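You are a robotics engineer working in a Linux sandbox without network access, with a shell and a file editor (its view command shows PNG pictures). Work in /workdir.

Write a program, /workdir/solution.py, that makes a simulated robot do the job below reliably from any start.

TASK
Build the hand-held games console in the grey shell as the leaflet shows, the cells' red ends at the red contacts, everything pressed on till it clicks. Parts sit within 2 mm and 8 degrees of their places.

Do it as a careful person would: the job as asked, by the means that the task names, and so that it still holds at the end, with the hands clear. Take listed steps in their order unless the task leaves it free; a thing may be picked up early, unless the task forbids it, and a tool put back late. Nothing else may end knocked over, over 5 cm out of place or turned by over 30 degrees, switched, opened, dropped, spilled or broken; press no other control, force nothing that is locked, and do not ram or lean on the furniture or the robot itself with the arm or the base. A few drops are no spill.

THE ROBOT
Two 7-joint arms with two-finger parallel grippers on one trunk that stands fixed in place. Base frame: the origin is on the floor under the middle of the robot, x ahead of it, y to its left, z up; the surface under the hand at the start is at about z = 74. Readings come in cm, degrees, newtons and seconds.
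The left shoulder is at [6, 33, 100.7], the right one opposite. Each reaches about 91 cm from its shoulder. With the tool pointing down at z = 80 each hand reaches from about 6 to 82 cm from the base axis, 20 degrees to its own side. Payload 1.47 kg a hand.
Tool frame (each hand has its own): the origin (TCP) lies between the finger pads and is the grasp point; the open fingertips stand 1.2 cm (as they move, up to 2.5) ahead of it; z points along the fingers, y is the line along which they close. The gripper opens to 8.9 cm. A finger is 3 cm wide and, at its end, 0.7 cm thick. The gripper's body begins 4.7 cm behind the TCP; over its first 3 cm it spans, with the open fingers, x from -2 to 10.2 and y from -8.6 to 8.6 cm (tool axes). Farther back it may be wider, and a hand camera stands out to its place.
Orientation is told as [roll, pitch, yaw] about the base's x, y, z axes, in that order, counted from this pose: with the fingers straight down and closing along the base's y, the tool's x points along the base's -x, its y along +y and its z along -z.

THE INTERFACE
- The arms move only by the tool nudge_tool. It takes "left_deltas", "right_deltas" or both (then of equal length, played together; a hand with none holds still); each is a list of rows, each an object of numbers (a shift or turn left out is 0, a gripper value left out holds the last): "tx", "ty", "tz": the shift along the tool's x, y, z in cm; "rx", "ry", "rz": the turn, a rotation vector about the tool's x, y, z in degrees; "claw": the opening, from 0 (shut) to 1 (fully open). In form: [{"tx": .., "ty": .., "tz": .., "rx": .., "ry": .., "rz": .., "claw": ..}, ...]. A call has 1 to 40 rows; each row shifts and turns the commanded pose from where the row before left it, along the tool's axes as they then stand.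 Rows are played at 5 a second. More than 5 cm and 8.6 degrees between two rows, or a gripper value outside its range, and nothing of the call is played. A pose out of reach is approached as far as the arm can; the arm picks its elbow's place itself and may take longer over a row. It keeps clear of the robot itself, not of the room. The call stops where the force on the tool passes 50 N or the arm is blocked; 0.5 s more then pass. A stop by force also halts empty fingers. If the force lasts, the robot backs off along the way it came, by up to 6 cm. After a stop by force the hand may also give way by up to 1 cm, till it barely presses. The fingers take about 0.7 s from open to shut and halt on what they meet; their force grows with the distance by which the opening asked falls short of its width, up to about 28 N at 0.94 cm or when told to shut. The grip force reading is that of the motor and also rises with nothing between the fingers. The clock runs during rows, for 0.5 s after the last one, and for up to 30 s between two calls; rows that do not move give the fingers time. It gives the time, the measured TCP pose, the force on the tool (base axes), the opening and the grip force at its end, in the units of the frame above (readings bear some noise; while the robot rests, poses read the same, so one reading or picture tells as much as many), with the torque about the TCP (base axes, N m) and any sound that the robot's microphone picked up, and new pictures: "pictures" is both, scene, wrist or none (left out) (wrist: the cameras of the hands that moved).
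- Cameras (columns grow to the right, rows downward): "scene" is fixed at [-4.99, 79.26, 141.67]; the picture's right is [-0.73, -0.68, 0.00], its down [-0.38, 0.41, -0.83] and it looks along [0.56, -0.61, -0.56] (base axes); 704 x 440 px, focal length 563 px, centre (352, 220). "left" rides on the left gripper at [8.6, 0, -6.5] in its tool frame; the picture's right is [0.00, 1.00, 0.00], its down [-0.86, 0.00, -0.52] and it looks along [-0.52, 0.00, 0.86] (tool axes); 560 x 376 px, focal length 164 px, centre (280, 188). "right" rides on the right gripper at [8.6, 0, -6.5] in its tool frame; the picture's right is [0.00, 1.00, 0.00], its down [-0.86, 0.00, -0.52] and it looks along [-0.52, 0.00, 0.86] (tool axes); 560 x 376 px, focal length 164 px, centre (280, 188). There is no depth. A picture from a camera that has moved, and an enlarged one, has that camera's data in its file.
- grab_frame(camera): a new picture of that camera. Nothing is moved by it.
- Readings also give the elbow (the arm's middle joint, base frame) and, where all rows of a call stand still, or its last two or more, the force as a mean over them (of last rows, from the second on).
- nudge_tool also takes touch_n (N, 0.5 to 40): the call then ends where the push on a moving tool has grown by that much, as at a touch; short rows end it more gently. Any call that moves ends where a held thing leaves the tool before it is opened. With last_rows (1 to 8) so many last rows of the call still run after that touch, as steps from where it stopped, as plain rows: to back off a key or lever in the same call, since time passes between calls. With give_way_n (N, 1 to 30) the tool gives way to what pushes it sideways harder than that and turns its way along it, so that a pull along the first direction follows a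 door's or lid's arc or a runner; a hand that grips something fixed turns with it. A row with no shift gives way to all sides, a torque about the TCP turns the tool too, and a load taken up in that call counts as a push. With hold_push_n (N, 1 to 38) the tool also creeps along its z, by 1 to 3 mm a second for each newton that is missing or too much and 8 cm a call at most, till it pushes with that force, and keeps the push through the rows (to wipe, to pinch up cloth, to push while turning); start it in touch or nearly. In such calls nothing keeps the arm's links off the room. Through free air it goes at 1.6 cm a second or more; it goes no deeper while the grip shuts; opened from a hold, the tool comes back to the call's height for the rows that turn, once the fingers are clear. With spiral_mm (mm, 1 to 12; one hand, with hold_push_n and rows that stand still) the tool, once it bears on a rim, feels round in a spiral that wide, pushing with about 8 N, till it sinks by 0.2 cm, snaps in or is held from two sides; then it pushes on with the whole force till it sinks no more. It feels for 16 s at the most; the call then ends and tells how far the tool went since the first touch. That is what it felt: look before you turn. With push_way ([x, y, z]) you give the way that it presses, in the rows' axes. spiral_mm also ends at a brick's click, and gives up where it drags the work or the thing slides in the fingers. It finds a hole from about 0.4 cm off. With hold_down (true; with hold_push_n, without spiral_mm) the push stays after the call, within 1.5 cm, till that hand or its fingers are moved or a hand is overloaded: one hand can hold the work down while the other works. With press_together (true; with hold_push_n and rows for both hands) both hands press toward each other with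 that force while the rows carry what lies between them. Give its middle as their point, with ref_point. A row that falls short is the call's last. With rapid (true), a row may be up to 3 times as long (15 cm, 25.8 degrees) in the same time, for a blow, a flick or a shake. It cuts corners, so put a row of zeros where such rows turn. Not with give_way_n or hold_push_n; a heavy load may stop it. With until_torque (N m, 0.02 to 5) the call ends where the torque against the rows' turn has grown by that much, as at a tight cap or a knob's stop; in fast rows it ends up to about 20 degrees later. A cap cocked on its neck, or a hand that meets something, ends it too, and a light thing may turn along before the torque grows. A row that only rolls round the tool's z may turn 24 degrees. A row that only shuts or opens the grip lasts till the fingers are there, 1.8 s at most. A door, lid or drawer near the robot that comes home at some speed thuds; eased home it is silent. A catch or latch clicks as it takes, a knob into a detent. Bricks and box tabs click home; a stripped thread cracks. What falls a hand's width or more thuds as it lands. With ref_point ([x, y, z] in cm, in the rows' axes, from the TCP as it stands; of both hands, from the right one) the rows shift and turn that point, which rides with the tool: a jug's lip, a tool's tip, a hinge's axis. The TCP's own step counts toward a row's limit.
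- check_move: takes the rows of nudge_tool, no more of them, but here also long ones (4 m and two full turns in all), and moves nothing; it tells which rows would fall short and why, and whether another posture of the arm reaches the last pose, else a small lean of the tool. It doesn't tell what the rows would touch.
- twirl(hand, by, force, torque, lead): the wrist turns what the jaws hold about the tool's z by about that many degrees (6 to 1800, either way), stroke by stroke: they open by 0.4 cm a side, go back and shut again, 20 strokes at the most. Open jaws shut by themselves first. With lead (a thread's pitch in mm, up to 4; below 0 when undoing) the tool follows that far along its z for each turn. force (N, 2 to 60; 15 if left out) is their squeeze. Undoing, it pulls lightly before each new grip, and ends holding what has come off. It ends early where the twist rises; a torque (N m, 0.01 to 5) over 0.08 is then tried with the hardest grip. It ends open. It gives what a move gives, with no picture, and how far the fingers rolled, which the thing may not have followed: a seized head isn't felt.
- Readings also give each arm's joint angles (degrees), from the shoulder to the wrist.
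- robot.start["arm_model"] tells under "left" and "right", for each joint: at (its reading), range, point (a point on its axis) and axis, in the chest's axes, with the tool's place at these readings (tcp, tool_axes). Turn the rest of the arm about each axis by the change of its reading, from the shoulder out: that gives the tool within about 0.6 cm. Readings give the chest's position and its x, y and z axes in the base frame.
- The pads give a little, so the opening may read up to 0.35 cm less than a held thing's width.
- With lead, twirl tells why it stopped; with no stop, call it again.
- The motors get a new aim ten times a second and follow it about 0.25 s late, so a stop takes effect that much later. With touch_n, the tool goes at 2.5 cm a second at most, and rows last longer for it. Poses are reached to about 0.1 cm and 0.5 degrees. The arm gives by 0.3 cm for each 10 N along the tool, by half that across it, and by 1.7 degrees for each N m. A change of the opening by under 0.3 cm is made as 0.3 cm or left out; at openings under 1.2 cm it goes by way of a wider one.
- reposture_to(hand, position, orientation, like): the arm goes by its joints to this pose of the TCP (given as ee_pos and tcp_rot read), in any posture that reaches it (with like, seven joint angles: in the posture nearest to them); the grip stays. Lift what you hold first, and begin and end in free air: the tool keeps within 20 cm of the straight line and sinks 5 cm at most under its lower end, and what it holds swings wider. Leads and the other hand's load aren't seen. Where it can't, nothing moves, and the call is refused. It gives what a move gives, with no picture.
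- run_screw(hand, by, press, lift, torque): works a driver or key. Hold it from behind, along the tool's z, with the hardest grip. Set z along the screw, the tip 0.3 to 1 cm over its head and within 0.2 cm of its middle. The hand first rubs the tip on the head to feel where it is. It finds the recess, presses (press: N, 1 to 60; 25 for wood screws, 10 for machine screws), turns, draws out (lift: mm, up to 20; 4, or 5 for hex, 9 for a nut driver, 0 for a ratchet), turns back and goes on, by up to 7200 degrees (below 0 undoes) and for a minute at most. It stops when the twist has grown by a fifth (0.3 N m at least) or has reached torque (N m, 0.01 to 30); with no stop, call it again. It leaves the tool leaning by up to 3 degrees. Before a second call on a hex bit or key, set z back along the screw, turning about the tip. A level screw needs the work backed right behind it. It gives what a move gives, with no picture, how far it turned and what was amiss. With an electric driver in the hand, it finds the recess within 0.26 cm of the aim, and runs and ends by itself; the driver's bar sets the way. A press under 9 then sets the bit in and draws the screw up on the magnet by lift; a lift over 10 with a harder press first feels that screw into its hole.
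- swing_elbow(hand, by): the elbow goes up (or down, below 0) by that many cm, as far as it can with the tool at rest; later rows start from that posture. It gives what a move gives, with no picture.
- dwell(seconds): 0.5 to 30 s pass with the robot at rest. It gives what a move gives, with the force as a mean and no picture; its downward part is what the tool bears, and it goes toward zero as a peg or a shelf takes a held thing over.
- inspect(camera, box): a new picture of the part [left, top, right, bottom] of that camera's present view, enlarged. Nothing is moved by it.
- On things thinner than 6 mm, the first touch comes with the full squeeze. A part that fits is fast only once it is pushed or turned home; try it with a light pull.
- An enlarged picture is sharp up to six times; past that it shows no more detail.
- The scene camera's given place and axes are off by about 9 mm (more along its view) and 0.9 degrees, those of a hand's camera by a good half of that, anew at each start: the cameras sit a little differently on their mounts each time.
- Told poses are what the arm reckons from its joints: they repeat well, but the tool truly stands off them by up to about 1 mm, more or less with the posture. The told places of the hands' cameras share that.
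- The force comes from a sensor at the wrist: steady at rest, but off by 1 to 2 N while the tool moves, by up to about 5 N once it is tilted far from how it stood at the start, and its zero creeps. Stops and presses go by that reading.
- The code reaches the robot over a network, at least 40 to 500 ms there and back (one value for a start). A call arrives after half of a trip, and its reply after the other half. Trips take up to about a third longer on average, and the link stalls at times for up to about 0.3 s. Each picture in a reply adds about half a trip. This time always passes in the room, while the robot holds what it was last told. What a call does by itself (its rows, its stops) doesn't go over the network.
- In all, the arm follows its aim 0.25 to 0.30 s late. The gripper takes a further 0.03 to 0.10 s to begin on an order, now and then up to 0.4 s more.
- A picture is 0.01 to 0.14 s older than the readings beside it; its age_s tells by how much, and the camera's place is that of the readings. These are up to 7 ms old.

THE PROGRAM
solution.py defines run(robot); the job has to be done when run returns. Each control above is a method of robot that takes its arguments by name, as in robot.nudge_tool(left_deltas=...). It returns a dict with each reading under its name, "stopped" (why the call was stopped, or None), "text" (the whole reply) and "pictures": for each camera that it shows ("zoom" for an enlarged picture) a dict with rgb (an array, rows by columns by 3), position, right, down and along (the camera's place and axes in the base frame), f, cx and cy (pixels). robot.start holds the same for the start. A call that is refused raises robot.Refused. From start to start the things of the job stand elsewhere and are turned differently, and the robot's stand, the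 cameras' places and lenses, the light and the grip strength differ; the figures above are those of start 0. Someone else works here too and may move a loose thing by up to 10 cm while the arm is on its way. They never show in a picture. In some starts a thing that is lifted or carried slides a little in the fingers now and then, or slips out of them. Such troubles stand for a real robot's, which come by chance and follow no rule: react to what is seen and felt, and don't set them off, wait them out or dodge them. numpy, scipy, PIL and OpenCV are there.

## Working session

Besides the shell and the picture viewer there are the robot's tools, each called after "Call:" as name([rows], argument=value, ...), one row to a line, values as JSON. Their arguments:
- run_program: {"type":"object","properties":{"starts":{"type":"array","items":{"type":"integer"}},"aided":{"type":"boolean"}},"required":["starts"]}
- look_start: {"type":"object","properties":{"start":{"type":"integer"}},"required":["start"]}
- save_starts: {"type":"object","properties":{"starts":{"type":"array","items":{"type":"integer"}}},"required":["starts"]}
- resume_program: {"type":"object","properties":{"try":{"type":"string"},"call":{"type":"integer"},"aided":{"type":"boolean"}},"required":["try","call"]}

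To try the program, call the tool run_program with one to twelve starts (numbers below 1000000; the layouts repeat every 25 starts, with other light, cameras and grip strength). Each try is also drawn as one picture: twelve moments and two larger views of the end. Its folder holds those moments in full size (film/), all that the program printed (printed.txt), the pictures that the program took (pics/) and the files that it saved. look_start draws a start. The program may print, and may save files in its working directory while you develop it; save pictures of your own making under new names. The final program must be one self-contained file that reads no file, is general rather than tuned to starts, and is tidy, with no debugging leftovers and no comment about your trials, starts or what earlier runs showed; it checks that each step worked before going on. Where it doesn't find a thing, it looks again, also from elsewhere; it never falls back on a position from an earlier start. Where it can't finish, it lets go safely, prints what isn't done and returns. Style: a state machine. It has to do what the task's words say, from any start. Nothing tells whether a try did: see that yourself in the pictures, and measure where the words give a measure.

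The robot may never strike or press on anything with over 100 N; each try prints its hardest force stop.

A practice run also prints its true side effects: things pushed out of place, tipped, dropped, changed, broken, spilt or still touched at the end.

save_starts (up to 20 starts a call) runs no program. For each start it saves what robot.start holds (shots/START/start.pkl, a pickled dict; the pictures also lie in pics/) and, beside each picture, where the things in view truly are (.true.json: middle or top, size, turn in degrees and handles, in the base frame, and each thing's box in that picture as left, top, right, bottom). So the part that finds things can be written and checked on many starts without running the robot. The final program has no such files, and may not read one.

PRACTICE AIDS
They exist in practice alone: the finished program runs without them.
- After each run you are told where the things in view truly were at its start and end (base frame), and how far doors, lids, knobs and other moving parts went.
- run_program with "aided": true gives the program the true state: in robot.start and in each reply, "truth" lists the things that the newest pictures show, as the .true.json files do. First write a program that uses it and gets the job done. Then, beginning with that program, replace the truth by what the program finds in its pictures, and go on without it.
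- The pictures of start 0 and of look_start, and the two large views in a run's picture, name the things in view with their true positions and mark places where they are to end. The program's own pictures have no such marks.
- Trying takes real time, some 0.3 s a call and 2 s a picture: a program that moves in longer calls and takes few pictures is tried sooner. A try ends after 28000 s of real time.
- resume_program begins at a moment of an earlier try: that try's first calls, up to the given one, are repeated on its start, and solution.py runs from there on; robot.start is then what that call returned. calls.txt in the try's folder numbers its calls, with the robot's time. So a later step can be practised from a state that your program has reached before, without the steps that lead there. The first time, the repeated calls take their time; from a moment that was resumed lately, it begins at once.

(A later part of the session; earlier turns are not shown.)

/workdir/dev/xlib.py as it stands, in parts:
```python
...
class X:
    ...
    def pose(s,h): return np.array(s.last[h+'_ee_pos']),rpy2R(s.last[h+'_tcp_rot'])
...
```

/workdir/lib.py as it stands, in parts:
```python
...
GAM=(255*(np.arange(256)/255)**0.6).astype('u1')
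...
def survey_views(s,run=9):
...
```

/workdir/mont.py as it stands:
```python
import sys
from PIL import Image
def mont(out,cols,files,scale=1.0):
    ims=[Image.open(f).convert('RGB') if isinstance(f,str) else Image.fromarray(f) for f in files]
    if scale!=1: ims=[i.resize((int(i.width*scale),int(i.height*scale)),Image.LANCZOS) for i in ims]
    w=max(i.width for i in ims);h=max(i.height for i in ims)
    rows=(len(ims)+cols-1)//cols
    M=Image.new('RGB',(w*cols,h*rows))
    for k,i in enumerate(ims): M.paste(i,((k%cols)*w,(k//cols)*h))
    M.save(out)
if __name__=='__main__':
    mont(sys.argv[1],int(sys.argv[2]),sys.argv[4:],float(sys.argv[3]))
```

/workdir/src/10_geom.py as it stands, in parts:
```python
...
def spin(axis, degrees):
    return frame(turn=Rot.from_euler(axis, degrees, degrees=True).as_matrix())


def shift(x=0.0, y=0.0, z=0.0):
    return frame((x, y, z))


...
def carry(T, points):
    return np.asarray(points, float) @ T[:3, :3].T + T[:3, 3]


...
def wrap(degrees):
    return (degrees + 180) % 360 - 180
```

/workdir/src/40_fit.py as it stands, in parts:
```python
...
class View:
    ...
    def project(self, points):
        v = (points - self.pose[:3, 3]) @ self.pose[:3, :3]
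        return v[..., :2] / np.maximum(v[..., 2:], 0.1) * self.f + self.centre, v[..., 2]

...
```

```bash
cd /workdir && cat src/65_plan* && cat dev/t_plan.py dev/e5.py lib.py
```

```text
# ---------------------------------------------------------------- choosing grips and places

# hold is the tool's pose in the axes of the part's base; goal is where that base is to go.
Plan = namedtuple("Plan", "cost hand grip hold gap goal")


def fingertips(gap):
    a = np.radians([0, 30, 60, 90])
    x, back = np.r_[0, 0.4, 0.8, 1.2 + 0.4 * np.sin(a), 1.6], np.r_[0, 0, 0, 0.4 - 0.4 * np.cos(a), 1.5]
    side = [(u, gap / 2 + v, tip_reach(gap) - w) for u, w in zip(x, back) for v in (0, 0.36, 0.72)]
    side += [(u, gap / 2 + 1.4, tip_reach(gap) - w) for u, w in ((0, 0.85), (0.4, 0.9), (0.8, 1.3), (0.8, 2.8))]
    return np.vstack([np.array(side) * (u, v, 1) for u, v in CORNERS])


def gripper_points(gap):
    """Points on the outside of the fingers, their links, the camera and the gripper's body."""
    tip = tip_reach(gap)
    links = [(2 * u, v * (gap / 2 + out), tip - back) for u, v in CORNERS for out, back in ((1.5, 3.5), (2.4, 4.6), (4.2, 7))]
    camera = [(x, y, z) for x, z in ((4, -4.7), (7, -4.7), (10.3, -4.7), (10.3, -9)) for y in (-4, 0, 4)]
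    body = [(r * math.cos(a), r * math.sin(a), z) for r, z in ((4.5, -7.7), (5.5, -13), (5.5, -19)) for a in np.arange(8) * math.pi / 4]
    return np.vstack([fingertips(gap), links, camera, body])


def holding(grip, turn, pitch=0, roll=0, along=0):
    """The tool's pose for this grip, in the axes of the part's base."""
    pose = spin("z", turn) @ shift(along) @ spin("y", pitch) @ spin("x", roll) @ DOWN @ shift(z=-tip_reach(grip.width))
    lowest = min(carry(pose, fingertips(gap))[:, 2].min() for gap in (grip.width, grip.width + 1))
    return shift(grip.x, grip.y, (grip.floor if pitch or roll else grip.tip) - lowest) @ pose


class Planner:
    def __init__(self, bench, hands):
        self.bench, self.hands = bench, hands

    def strain(self, hand, pose, bend=42):
        """How awkward a pose is for the arm; infinite where it is out of reach, out of the arm's lane or near a wall."""
        y = pose[1, 3] if hand.side == "left" else 10 - pose[1, 3]
        if y < -10 or norm(pose[:3, 3] - 26.9 * pose[:3, 2] - hand.chain.shoulder) > 73:
            return math.inf
        joints = hand.chain.solve(pose)
        if joints is None or joints[3] < bend or abs(joints[4]) > 80 or joints[5] < 12 or abs(joints[6]) > 160:
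            return math.inf
        points = hand.chain.forward(joints)[1]
        if points[3, 1] < -36 or not self.bench.clears(points[4] + 7 * np.vstack([np.eye(3), -np.eye(3)])):
            return math.inf
        return (max(0, abs(joints[6]) - 130) / 30 + max(0, 65 - joints[3]) / 25 + max(0, 25 - joints[5]) / 15
                + max(0, abs(joints[4]) - 40) / 40 + max(0, 10 - y) / 40)

    def cost(self, hand, pose, gap, blocks, room=0.25, bend=42):
        """What speaks against bringing the tool straight down to this pose."""
        points = carry(pose, gripper_points(gap))
        free = distances(points, blocks).min()
        if free < room or not self.bench.clears(points):
            return math.inf
        return self.strain(hand, pose, bend) + self.strain(hand, shift(z=5) @ pose, bend - 8) / 4 + 0.3 / (free + 0.1)

    def pick(self, thing, base, hand, grip, hold):
        """The cheapest way of taking the part with this hold, among openings of the fingers."""
        blocks = self.bench.blocks(thing, *[t for t in self.bench.things if t.name == "rest" and thing.name == "cell"])
        for extra, gap in ((0, grip.width + 1.5), (1, grip.width + 0.8)):
            cost = self.cost(hand, base @ hold, gap, blocks)
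            if cost < math.inf:
                return Plan(cost + extra, hand, grip, hold, gap, None)
        return Plan(math.inf, hand, grip, hold, None, None)

    def seatings(self, thing, seat):
        """For each hand and turn of the grip, the cheapest of the part's like turns on its seat."""
        grip, blocks, costs, table = GRIPS[thing.name], self.bench.blocks(thing, self.bench.shell), {}, {}
        for hand, turn in itertools.product(self.hands, grip.turns):
            options = []
            for like in range(0, 360, 360 if thing.name == "cell" else thing.kind.turn or 15):
                key = hand, (turn + like) % 360
                if key not in costs:
                    costs[key] = self.cost(hand, seat @ holding(grip, key[1]), grip.width + 0.6, blocks, 0.0, 50)
                options.append((costs[key], like))
            cost, like = min(options)
            if cost < math.inf:
                table[hand, turn] = cost, seat @ spin("z", like)
        return table

    def direct(self, thing, base, seatings):
        """The best plan that takes the part from this base straight to its seat, if there is one."""
        grip, plans = GRIPS[thing.name], []
        for (hand, turn), (cost, goal) in seatings.items():
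            plan = self.pick(thing, base, hand, grip, holding(grip, turn))
            swing = abs(hand.chain.split(base @ plan.hold)[1] - hand.chain.split(goal @ plan.hold)[1])
            plans.append(plan._replace(cost=plan.cost + cost + swing / 400, goal=goal))
        return min((p for p in plans if p.cost < math.inf), key=lambda p: p.cost, default=None)

    def picks(self, thing):
        """Ways of taking the part only to set it down again, the more upright ones first."""
        grips = [GRIPS[thing.name]] if thing.stance == thing.mounting else LYING_BUTTON
        leans = sorted(itertools.product((0, 10, -10, 20, -20, 28, -28, 35, -35), (0, 6, -6, 12, -12)), key=lambda l: abs(l[0]) + 3 * abs(l[1]))
        plans, limit = [], math.inf
        for pitch, roll in leans:
            effort = (abs(pitch) + 3 * abs(roll)) / 15
            if effort > limit:
                break
            for hand, grip in itertools.product(self.hands, grips):
                for turn, along in itertools.product(grip.turns, {0, grip.slide, -grip.slide} if pitch or roll else {0}):
                    plan = self.pick(thing, thing.base, hand, grip, holding(grip, turn, pitch, roll, along))
                    if plan.cost < math.inf:
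                        plans.append(plan._replace(cost=plan.cost + effort + abs(along) / 4))
                        limit = min(limit, plans[-1].cost)
        return sorted(plans, key=lambda p: p.cost)

    def spots(self, thing, near):
        """Free places on the table for the part, the handiest first."""
        x, y = np.meshgrid(np.arange(28, 70, 2.0), np.arange(-26, 50, 2.0))
        points = np.c_[x.ravel(), y.ravel(), np.full(x.size, self.bench.level)]
        room = np.minimum(distances(points, self.bench.blocks(thing)), self.bench.inland[self.bench.grid.cell(points)] - 3) - thing.kind.radius
        cost = norm(points[:, :2] - near, axis=1) / 8 + np.maximum(0, 4 - room) + np.maximum(0, 40 - points[:, 0]) / 4
        return [frame(points[k]) for k in np.argsort(cost) if room[k] > 1]

    def staging(self, thing, seatings):
        """A plan that brings the part to a place from which it can go on, if there is one."""
        blocks = self.bench.blocks(thing)
        for plan in self.picks(thing)[:6]:
            shared = not any(hand is plan.hand for hand, _ in seatings)
            near = np.array([52, 5 if shared else 28 if plan.hand.side == "left" else -16])
            for spot in self.spots(thing, near)[:12]:
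                options = []
                for turn in range(0, 360, 30):
                    goal = spot @ spin("z", turn)
                    options.append((self.cost(plan.hand, goal @ plan.hold, plan.gap, blocks, 0.8), turn, goal))
                for cost, _, goal in sorted(options)[:5]:
                    if cost < math.inf and (self.direct(thing, goal, seatings) if thing.stance == thing.mounting else self.righting(thing, goal)):
                        return plan._replace(goal=goal)
        return None

    def righting(self, thing, base):
        """A plan that lifts a lying button by its flange and tips it onto its foot, if there is one."""
        grip, blocks = LYING_BUTTON[0], self.bench.blocks(thing)
        hold = holding(grip._replace(x=0.1, floor=0.12), 180, -14)
        for plan in sorted((self.pick(thing, base, hand, grip, hold) for hand in self.hands), key=lambda p: p.cost):
            if plan.cost == math.inf:
                break
            tipped = spin("y", -74)
            lowest = min(carry(tipped @ hold, fingertips(grip.width))[:, 2].min(), carry(tipped @ thing.rest, thing.kind.hull)[:, 2].min())
            for spot in self.spots(thing, np.array([48, 20 if plan.hand.side == "left" else -12]))[:25]:
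                goals = [spot @ spin("z", turn) @ shift(z=0.02 - lowest) @ tipped for turn in range(0, 360, 20)]
                costs = [self.cost(plan.hand, goal @ hold, plan.gap, blocks, 1.0) for goal in goals]
                if min(costs) < 2:
                    return plan._replace(goal=goals[np.argmin(costs)])
        return None

    def shell_plan(self):
        """A plan that sets the shell down where both hands can work on all of it."""
        bench, shell = self.bench, self.bench.shell
        cells = bench.grid.place(*np.indices(bench.grid.shape))[::2, ::2]
        room = np.array([distances(row, bench.blocks(shell)) for row in cells]).repeat(2, 0).repeat(2, 1)
        room = np.minimum(room[:bench.grid.shape[0], :bench.grid.shape[1]], bench.inland)
        x, y = np.meshgrid(np.arange(28, 66, 1.0), np.arange(-6, 17, 1.0))
        spots, options = np.c_[x.ravel(), y.ravel(), np.full(x.size, bench.level)], []
        for turn in range(0, 360, 10):
            points = spots[:, None] + carry(spin("z", turn), shell.footprint())
            free = room[bench.grid.cell(points)].min(1)
            cost = 6 / free.clip(0.01, 5) + np.abs(spots[:, 0] - 44) / 15 + np.abs(spots[:, 1] - 4) / 12
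            for hand, end in itertools.product(self.hands, (-9, 0, 9)):
                seat = spots + carry(spin("z", turn), [end, 0, 0])
                away = seat - hand.chain.shoulder
                roll = (turn - np.degrees(np.arctan2(away[:, 1], away[:, 0]))) % 90
                cost += 0.2 * (np.minimum(roll, 90 - roll) < 22) + 2 * (norm(away[:, :2], axis=1) > 68) + (np.abs(seat[:, 1] - 5) > 13)
            options += [(cost[k], frame(spots[k]) @ spin("z", turn)) for k in np.argsort(cost)[:8] if free[k] > 1]
        picks, blocks = self.picks(shell)[:4], bench.blocks(shell)
        plans = [plan._replace(goal=goal, cost=cost + plan.cost / 2 + self.cost(plan.hand, goal @ plan.hold, plan.gap, blocks) / 2
                               + angle_between(goal, shell.base) / 600)
                 for cost, goal in sorted(options, key=lambda o: o[0])[:30] for plan in picks]
        return min((p for p in plans if p.cost < math.inf), key=lambda p: p.cost, default=None)
from lib import *
import os
class R: pass
def bench_of(s):
    f='/tmp/bench%d.pkl'%s; b=Bench(74); V,T=survey_views(s)
    for i,v in enumerate(V): v.table=table_hue(V[2 if i<3 else 3])
    if not os.path.exists(f):
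        seen=sorted([x for v in V for x in sightings(v,KINDS.values(),74)],key=lambda x:-x.score); b.assign(seen,b.things)
        pickle.dump([(t.stance,t.base) for t in b.things],open(f,'wb'))
    for t,(a,c) in zip(b.things,pickle.load(open(f,'rb'))): t.stance,t.base=a,c
    b.chart(V); r=R(); r.start=pickle.load(open(f'shots/{s}/start.pkl','rb'))
    return b,[Hand(r,'left'),Hand(r,'right')]
def pic(b):
    im=np.dstack([np.clip(b.relief*8+40*(b.relief>0),0,255),np.clip(b.inland*30,0,120),0*b.relief]).astype('u1')
    for t in b.things:
        if t.base is not None: im[b.grid.draw(t.kind,t.base@t.rest,t.base[:3,3]+(0,0,99))>0]=(200,200,255)
    return im
def desc(p,t): 
    T=t.base@p.hold; return '%s c%.1f lean%.0f'%(p.hand.side[0],p.cost,math.degrees(math.acos(min(1,-T[2,2]))))
if __name__=='__main__':
  for s in map(int,sys.argv[1:]):
    b,H=bench_of(s); P=Planner(b,H); im=pic(b); t0=time.time(); out=[]
    p=P.shell_plan(); out.append('shell '+desc(p,b.shell)+' ->%.0f,%.0f y%.0f'%(*p.goal[:2,3],heading(p.goal[:3,0]))); b.place_shell(p.goal); im[(pic(b)[...,2]>0)&(im[...,2]==0)]=(255,255,0)
    cv2.imwrite('/tmp/map%d.png'%s,im.transpose(1,0,2)[::-1,::-1,::-1])
    for st in STEPS:
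        t=[t for t in b.loose() if t.name==st.kind][0]; seat=b.named(st.parent).base@st.seat; S=P.seatings(t,seat); o=st.kind+':'
        for k in range(4):
            if t.stance==t.mounting and (p:=P.direct(t,t.base,S)): o+=' '+p.hand.side[0]+'%.1f'%p.cost; break
            if t.stance!=t.mounting and (p:=P.righting(t,t.base)): o+=' right(%s)'%desc(p,t); t.stance='upright'; t.base=shift(*p.goal[:2,3],74); continue
            if (p:=P.staging(t,S)): o+=' stage(%s)'%desc(p,t); t.base=p.goal; continue
            o+=' FAIL seatings%d'%len(S); break
        out.append(o); t.fixed=inv(b.shell.base)@seat; t.base=seat; t.stance=t.mounting
    print(s,'%.0fs'%(time.time()-t0),'; '.join(out))
def go(robot):
    L,R=Hand(robot,'left'),Hand(robot,'right')
    def st(x,y,lean): return shift(x,y,97-lean/10)@spin('y',-lean)@spin('z',180)@DOWN
    for h,ys in ((R,[-20]),(L,[8,38])):
        S=[(42,0),(53,10),(66,20)][::-1 if h is R else 1]
        for y in ys:
            for x,lean in S:
                h.travel([st(x,y,lean)]); h.snap((116,0,444,220))
                if x==42 and y!=38: robot.note(h.calibrate(),h.correction[:3,3],Rot.from_matrix(h.correction[:3,:3]).as_rotvec(degrees=True)); robot.log.append(('cal',h.side,h.correction))
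            S=S[::-1]
        if h is R: h.travel([st(44,-32,0)])
import pickle,sys,time,glob,json
for f in sorted(glob.glob('/workdir/src/[0-8]*.py')): exec(compile(open(f).read(),f,'exec'))
from mont import mont
np.set_printoptions(precision=3,suppress=True,linewidth=170)
GAM=(255*(np.arange(256)/255)**0.6).astype('u1')
def draw(v,es,im=None):
    im=np.ascontiguousarray(GAM[v.rgb]) if im is None else im
    for e in es if isinstance(es,list) else [es]:
        if not e.count: continue
        o,w=e.match(np.zeros(e.count),1.5)
        for p,k in zip(e.uv,w): cv2.circle(im,tuple((p*16).astype(int)),18,(0,255,0) if k>.4 else (255,0,255),-1,cv2.LINE_AA,4)
    return im
def runlog(n):
    d=glob.glob('/workdir/runs/%03d_*'%n)[0]; return pickle.load(open(d+'/log.pkl','rb'))
def toolpose(r,side):
    return frame(r[side+'_ee_pos'],Rot.from_euler('xyz',r[side+'_tcp_rot'],degrees=True).as_matrix())@DOWN
def dimjac(e,P,pose):
    J=np.zeros((e.count,len(P),7)); g=e.slope@pose[:3,:3]
    for j,(row,s) in enumerate(zip(e.rows,g)):
        k=int(row[6]); p=P[k]; L=int(row[7]); d=row[:2]-(p.x,p.y)
        if L: n=np.array([row[4],-row[3]])
        else:
            n=d-np.sign(d)*(p.hx-p.r,p.hy-p.r); n=n/(norm(n)+1e-9)
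        J[j,k,0],J[j,k,1]=s[0],s[1]
        if L==ord('i'): J[j,k,6]=-s[:2]@n
        if p.r==p.hx==p.hy: J[j,k,2]=s[:2]@n
        else:
            J[j,k,2]=s[0]*np.sign(d[0]); J[j,k,3]=s[1]*np.sign(d[1])
        if L==ord('b'): J[j,k,4]=s[2]
        elif L: J[j,k,5]=s[2]
    return J.reshape(e.count,-1)
def survey_views(s,run=9):
    L=pickle.load(open('/workdir/runs/%03d_start%d/log.pkl'%(run,s),'rb')); cal={k:r for n,k,r in L if n=='cal'}
    off={h:L[0][2]['pictures'][h]['position']-(toolpose(L[0][2],h)@MOUNT)[:3,3] for h in cal}
    V=[];T={}
    for n,k,r in L:
        if n=='cal': continue
        for t in r.get('truth') or []: T[(t['name'],round(t['centre'][0]),round(t['centre'][1]))]=t
        if n=='inspect' and k['box'][1]==0:
            h=k['camera']; p=r['pictures']['zoom']; v=View(dict(p,position=p['position']-off[h]),cal[h]); v.blinds=[(gripper_blind(8.88),v.told@inv(MOUNT)@SIDEWAYS)]; V.append(v)
    return V,list(T.values())
KIND={'grey console shell':'shell','green main board':'main','white key board':'white','purple key board':'purple','teal lithium cell':'cell','blue computer module':'module','black direction pad':'pad','red button':'red','yellow button':'yellow','orange grip cover':'orange','cream grip cover':'cream','black screen cover':'screen','grey thumb cap':'cap','cream cell rest':'rest'}
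```

View /workdir/start0/pics/000_scene.png

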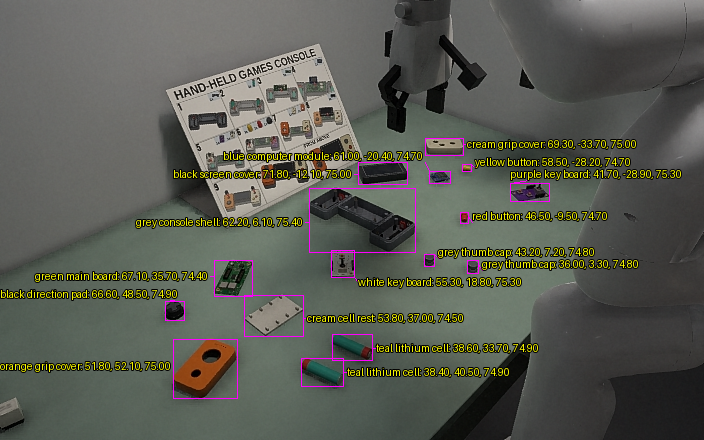

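```bash
cd /workdir && ls runs runs/006* runs/009_start1 v shots/0 shots/0/pics; cat showshots.py mont.py; python -c "
import json,glob
for f in glob.glob('shots/0/pics/*scene*.true.json'):
    d=json.load(open(f))
    for t in (d if isinstance(d,list) else d['things']): print(t)
"
```

```text
runs:
002_start1
003_start0
004_start0
005_start0
006_start0
007_start0
009_start1
009_start10
009_start11
009_start3
009_start4
009_start6
009_start7
009_start9

runs/006_start0:
calls.txt
film
film.png
pics
printed.txt
shots.pkl
solution.py

runs/009_start1:
calls.log
calls.txt
film
film.png
log.pkl
pics
printed.txt
solution.py

shots/0:
pics
start.pkl

shots/0/pics:
000_left.json
000_left.png
000_left.true.json
000_right.json
000_right.png
000_right.true.json
000_scene.json
000_scene.png
000_scene.true.json

v:
a.png
b.png
c.png
import pickle,sys,glob
import numpy as np
from mont import mont
run=sys.argv[1]; 
if not run.startswith('runs'): run=glob.glob('runs/%03d_*'%int(run))[0]
S=pickle.load(open(run+'/shots.pkl','rb'))
idx=[int(i) for i in sys.argv[4:]] or range(len(S))
g=(255*(np.arange(256)/255)**0.6).astype('u1')
mont('v/a.png',int(sys.argv[2]),[g[S[i]['rgb']] for i in idx],float(sys.argv[3]))
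import sys
from PIL import Image
def mont(out,cols,files,scale=1.0):
    ims=[Image.open(f).convert('RGB') if isinstance(f,str) else Image.fromarray(f) for f in files]
    if scale!=1: ims=[i.resize((int(i.width*scale),int(i.height*scale)),Image.LANCZOS) for i in ims]
    w=max(i.width for i in ims);h=max(i.height for i in ims)
    rows=(len(ims)+cols-1)//cols
    M=Image.new('RGB',(w*cols,h*rows))
    for k,i in enumerate(ims): M.paste(i,((k%cols)*w,(k//cols)*h))
    M.save(out)
if __name__=='__main__':
    mont(sys.argv[1],int(sys.argv[2]),sys.argv[4:],float(sys.argv[3]))
{'name': 'grey console shell', 'centre': [62.2, 6.1, 75.4], 'size': [22.6, 9.2, 2.8], 'yaw': -177.0, 'tilt': 0, 'foot_top_z': [74.0, 76.8], 'box': [309, 188, 415, 252]}
{'name': 'green main board', 'centre': [67.1, 35.7, 74.4], 'size': [9.6, 4.6, 0.9], 'yaw': 126.0, 'tilt': 0, 'foot_top_z': [74.0, 74.9], 'box': [214, 260, 252, 296]}
{'name': 'white key board', 'centre': [55.3, 18.8, 75.3], 'size': [4.4, 7.8, 2.7], 'yaw': 46.0, 'tilt': 0, 'foot_top_z': [74.0, 76.7], 'box': [331, 250, 354, 277]}
{'name': 'purple key board', 'centre': [41.7, -28.9, 75.3], 'size': [4.4, 7.8, 2.7], 'yaw': 150.0, 'tilt': 0, 'foot_top_z': [74.0, 76.7], 'box': [510, 183, 549, 201]}
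{'name': 'teal lithium cell', 'centre': [38.4, 40.5, 74.9], 'size': [1.8, 6.5, 1.8], 'yaw': -76.0, 'tilt': 0, 'foot_top_z': [74.0, 75.8], 'box': [301, 358, 343, 386]}
{'name': 'teal lithium cell', 'centre': [38.6, 33.7, 74.9], 'size': [1.8, 6.5, 1.8], 'yaw': 102.0, 'tilt': 0, 'foot_top_z': [74.0, 75.8], 'box': [332, 334, 372, 360]}
{'name': 'blue computer module', 'centre': [61.0, -20.4, 74.7], 'size': [4.0, 3.6, 1.3], 'yaw': -119.0, 'tilt': 0, 'foot_top_z': [74.0, 75.3], 'box': [429, 171, 450, 183]}
{'name': 'black direction pad', 'centre': [66.6, 48.5, 74.9], 'size': [3.2, 3.2, 1.9], 'yaw': -106.0, 'tilt': 0, 'foot_top_z': [74.0, 75.9], 'box': [165, 301, 184, 320]}
{'name': 'red button', 'centre': [46.5, -9.5, 74.7], 'size': [1.6, 1.6, 1.9], 'yaw': 127.0, 'tilt': 97, 'foot_top_z': [73.8, 75.6], 'box': [460, 212, 468, 223]}
{'name': 'yellow button', 'centre': [58.5, -28.2, 74.7], 'size': [1.6, 1.6, 1.9], 'yaw': -147.0, 'tilt': 97, 'foot_top_z': [73.8, 75.6], 'box': [462, 164, 471, 171]}
{'name': 'orange grip cover', 'centre': [51.8, 52.1, 75.0], 'size': [5.6, 9.2, 1.9], 'yaw': 19.0, 'tilt': 0, 'foot_top_z': [74.0, 75.9], 'box': [173, 339, 237, 398]}
{'name': 'cream grip cover', 'centre': [69.3, -33.7, 75.0], 'size': [5.6, 9.2, 1.9], 'yaw': 134.0, 'tilt': 0, 'foot_top_z': [74.0, 75.9], 'box': [425, 138, 463, 155]}
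{'name': 'black screen cover', 'centre': [71.8, -12.1, 75.0], 'size': [11.0, 5.8, 1.9], 'yaw': -125.0, 'tilt': 0, 'foot_top_z': [74.0, 75.9], 'box': [358, 162, 407, 184]}
{'name': 'grey thumb cap', 'centre': [36.0, 3.3, 74.8], 'size': [2.0, 2.0, 1.6], 'yaw': -1.0, 'tilt': 0, 'foot_top_z': [74.0, 75.6], 'box': [467, 260, 478, 273]}
{'name': 'grey thumb cap', 'centre': [43.2, 7.2, 74.8], 'size': [2.0, 2.0, 1.6], 'yaw': -162.0, 'tilt': 0, 'foot_top_z': [74.0, 75.6], 'box': [424, 254, 434, 266]}
{'name': 'cream cell rest', 'centre': [53.8, 37.0, 74.5], 'size': [8.4, 5.6, 1.0], 'yaw': -90.0, 'tilt': 0, 'foot_top_z': [74.0, 75.0], 'box': [244, 295, 303, 336]}
```

```bash
cd /workdir && python -c "
import pickle
S=pickle.load(open('runs/006_start0/shots.pkl','rb')); print(len(S), S[0].keys(), [s.get('name') for s in S])
" && python showshots.py 6 8 0.35
```

```text
74 dict_keys(['position', 'right', 'down', 'along', 'f', 'cx', 'cy', 'age_s', 'rgb', 'tag', 'hand', 'box', 'pose', 'gap', 'q', 'truth']) [None, None, None, None, None, None, None, None, None, None, None, None, None, None, None, None, None, None, None, None, None, None, None, None, None, None, None, None, None, None, None, None, None, None, None, None, None, None, None, None, None, None, None, None, None, None, None, None, None, None, None, None, None, None, None, None, None, None, None, None, None, None, None, None, None, None, None, None, None, None, None, None, None, None]
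```

View /workdir/v/a.png

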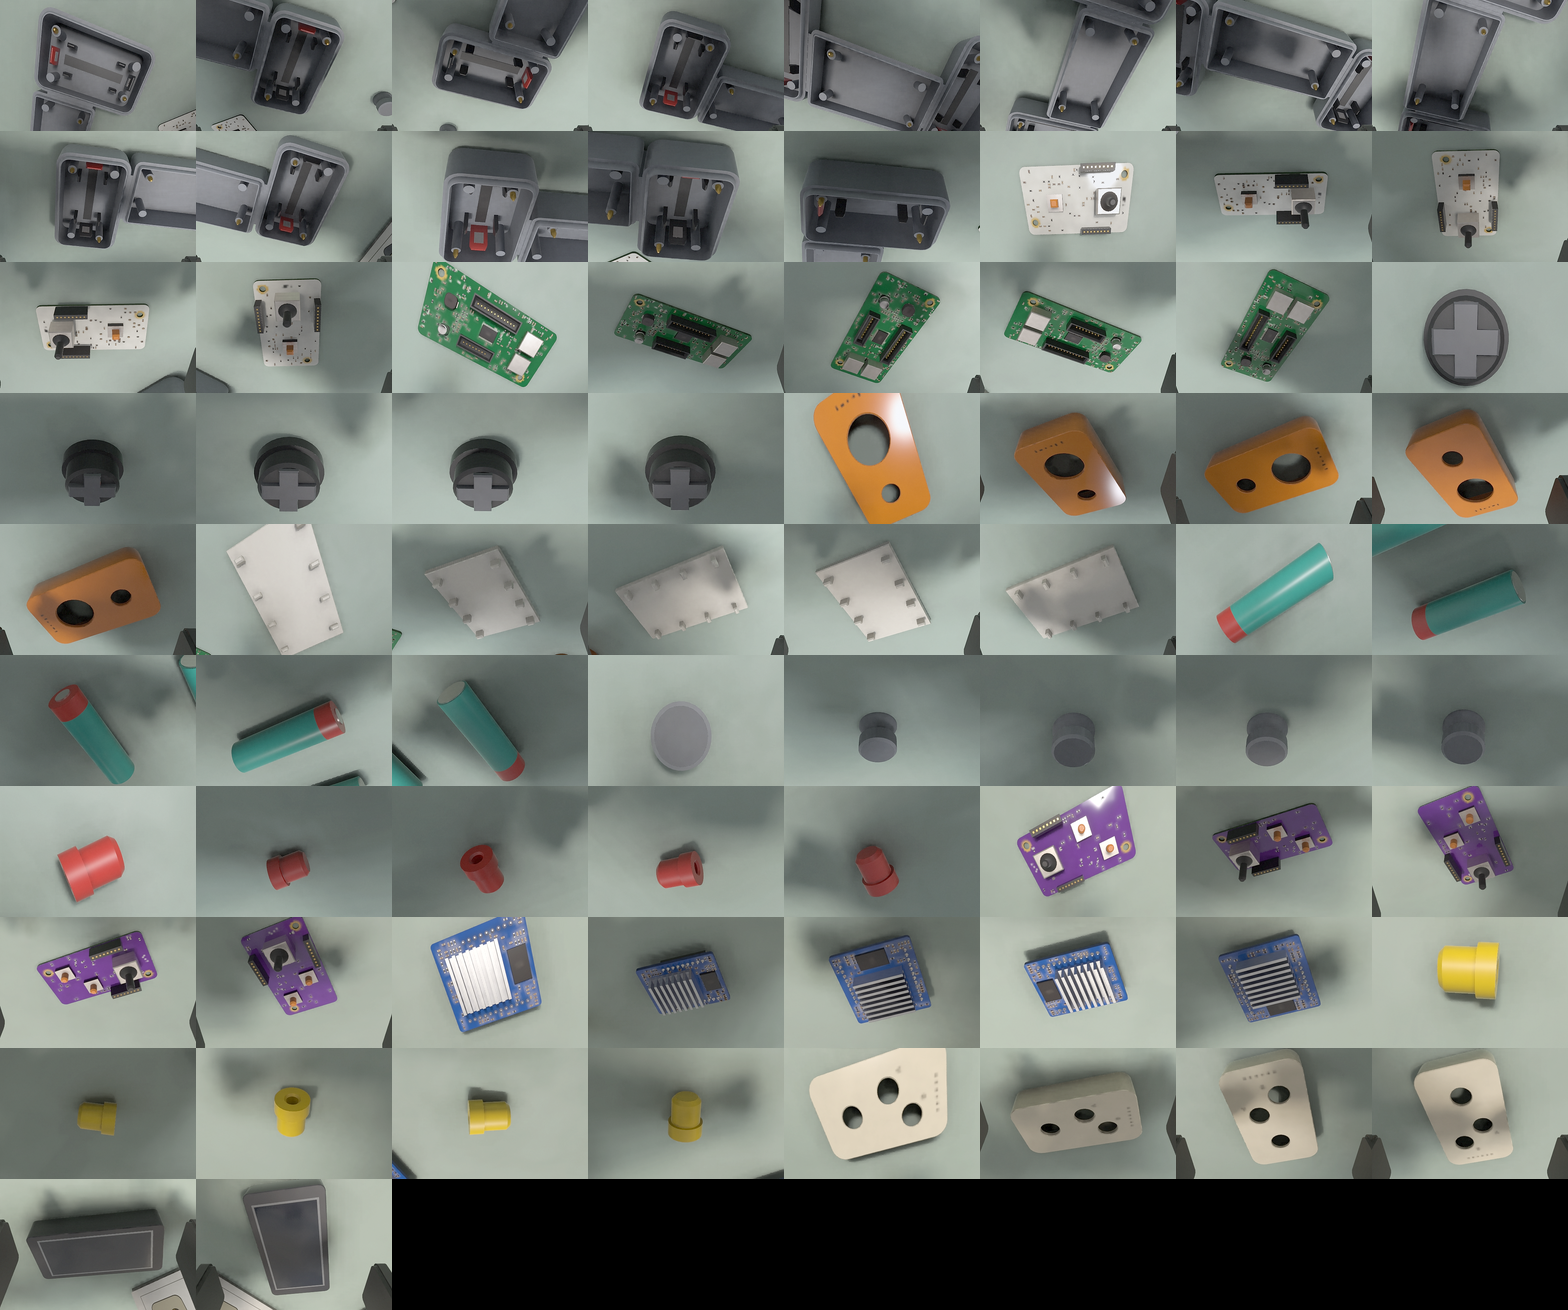

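```bash
cd /workdir && cat > t.py <<'E'
from lib import *
for s in range(12):
    T={}
    for f in glob.glob('shots/%d/pics/*.true.json'%s):
        d=json.load(open(f))
        for t in (d if isinstance(d,list) else d['things']): T[t['name'],round(t['centre'][0])]=t
    R=[t for t in T.values() if 'rest' in t['name']]
    if not R: continue
    B=shift(*R[0]['centre'])@spin('z',R[0]['yaw'])
    print(s,[(carry(inv(B),t['centre']).round(1).tolist(),wrap(t['yaw']-R[0]['yaw'])) for t in T.values() if 'lithium' in t['name'] and norm(np.subtract(t['centre'],R[0]['centre']))<9])
ims=[]
for s in (1,3,4,6,7,9,10,11):
    V,T=survey_views(s)
    sh=[t for t in T if 'shell' in t['name']][0]; B=shift(*sh['centre'][:2],74)@spin('z',sh['yaw'])
    v=min(V,key=lambda v:norm(v.pose[:2,3]-B[:2,3]-(3,0)))
    x,y=np.meshgrid(np.arange(-12,12,.07),np.arange(6,-6,-.07)); P=carry(B,np.stack([x,y,0*x+1.5],-1))
    ims.append(GAM[cv2.remap(v.rgb,v.project(P)[0].astype('f'),None,cv2.INTER_LINEAR)])
mont('v/a.png',4,ims)
E
python t.py; ls runs/002_start1 runs/002_start1/pics | head -30; cat rectv.py
```

```text
0 []
1 [([-2.2, 0.0, 0.8], 0.0)]
2 [([2.2, 0.0, 0.8], 0.0)]
3 []
5 []
6 []
7 []
8 [([-2.2, 0.0, 0.8], 0.0)]
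9 []
10 [([2.2, 0.0, 0.8], 0.0)]
11 []
runs/002_start1:
pics

runs/002_start1/pics:
000_left.json
000_left.png
000_right.json
000_right.png
000_scene.json
000_scene.png
from sift import *
C=pickle.load(open('cal006.pkl','rb'))
g=(255*(np.arange(256)/255)**0.6).astype('u1')
def rv(i,ctr,yaw,z,hx,hy,res=0.0125):
    im,_=rect(S[i],C[S[i]['hand']],ctr,yaw,74+z,hx,hy,res); im=np.ascontiguousarray(g[im]); o=im.copy()
    for x in np.arange(-np.floor(hx),hx):
        u=int(round((x+hx)/res)); cv2.line(o,(u,0),(u,9999),(0,255,255) if x else (255,0,0)); cv2.putText(im,'%d'%x,(u+2,12),0,.4,(255,0,0))
    for y in np.arange(-np.floor(hy),hy):
        u=int(round((hy-y)/res)); cv2.line(o,(0,u),(9999,u),(0,255,255) if y else (255,0,0)); cv2.putText(im,'%d'%y,(2,u-2),0,.4,(255,0,0))
    return cv2.addWeighted(im,.75,o,.25,0)
if __name__=='__main__':
    mont('v/a.png',4,[rv(13,(55.3,18.8),46,.16,3,4.8),rv(53,(41.7,-28.9),150,.16,3,4.8),rv(28,(51.8,52.1),19,1.9,3,4.8),rv(68,(69.3,-33.7),134,1.9,3,4.8)])
    mont('v/b.png',2,[rv(18,(67.1,35.7),126,.8,5.6,3),rv(58,(61,-20.4),-119,.6,3,3),rv(73,(71.8,-12.1),-125,1.9,5.6,3),rv(4,(62.2,6.1),-177,2.3,5.6,5)])
```

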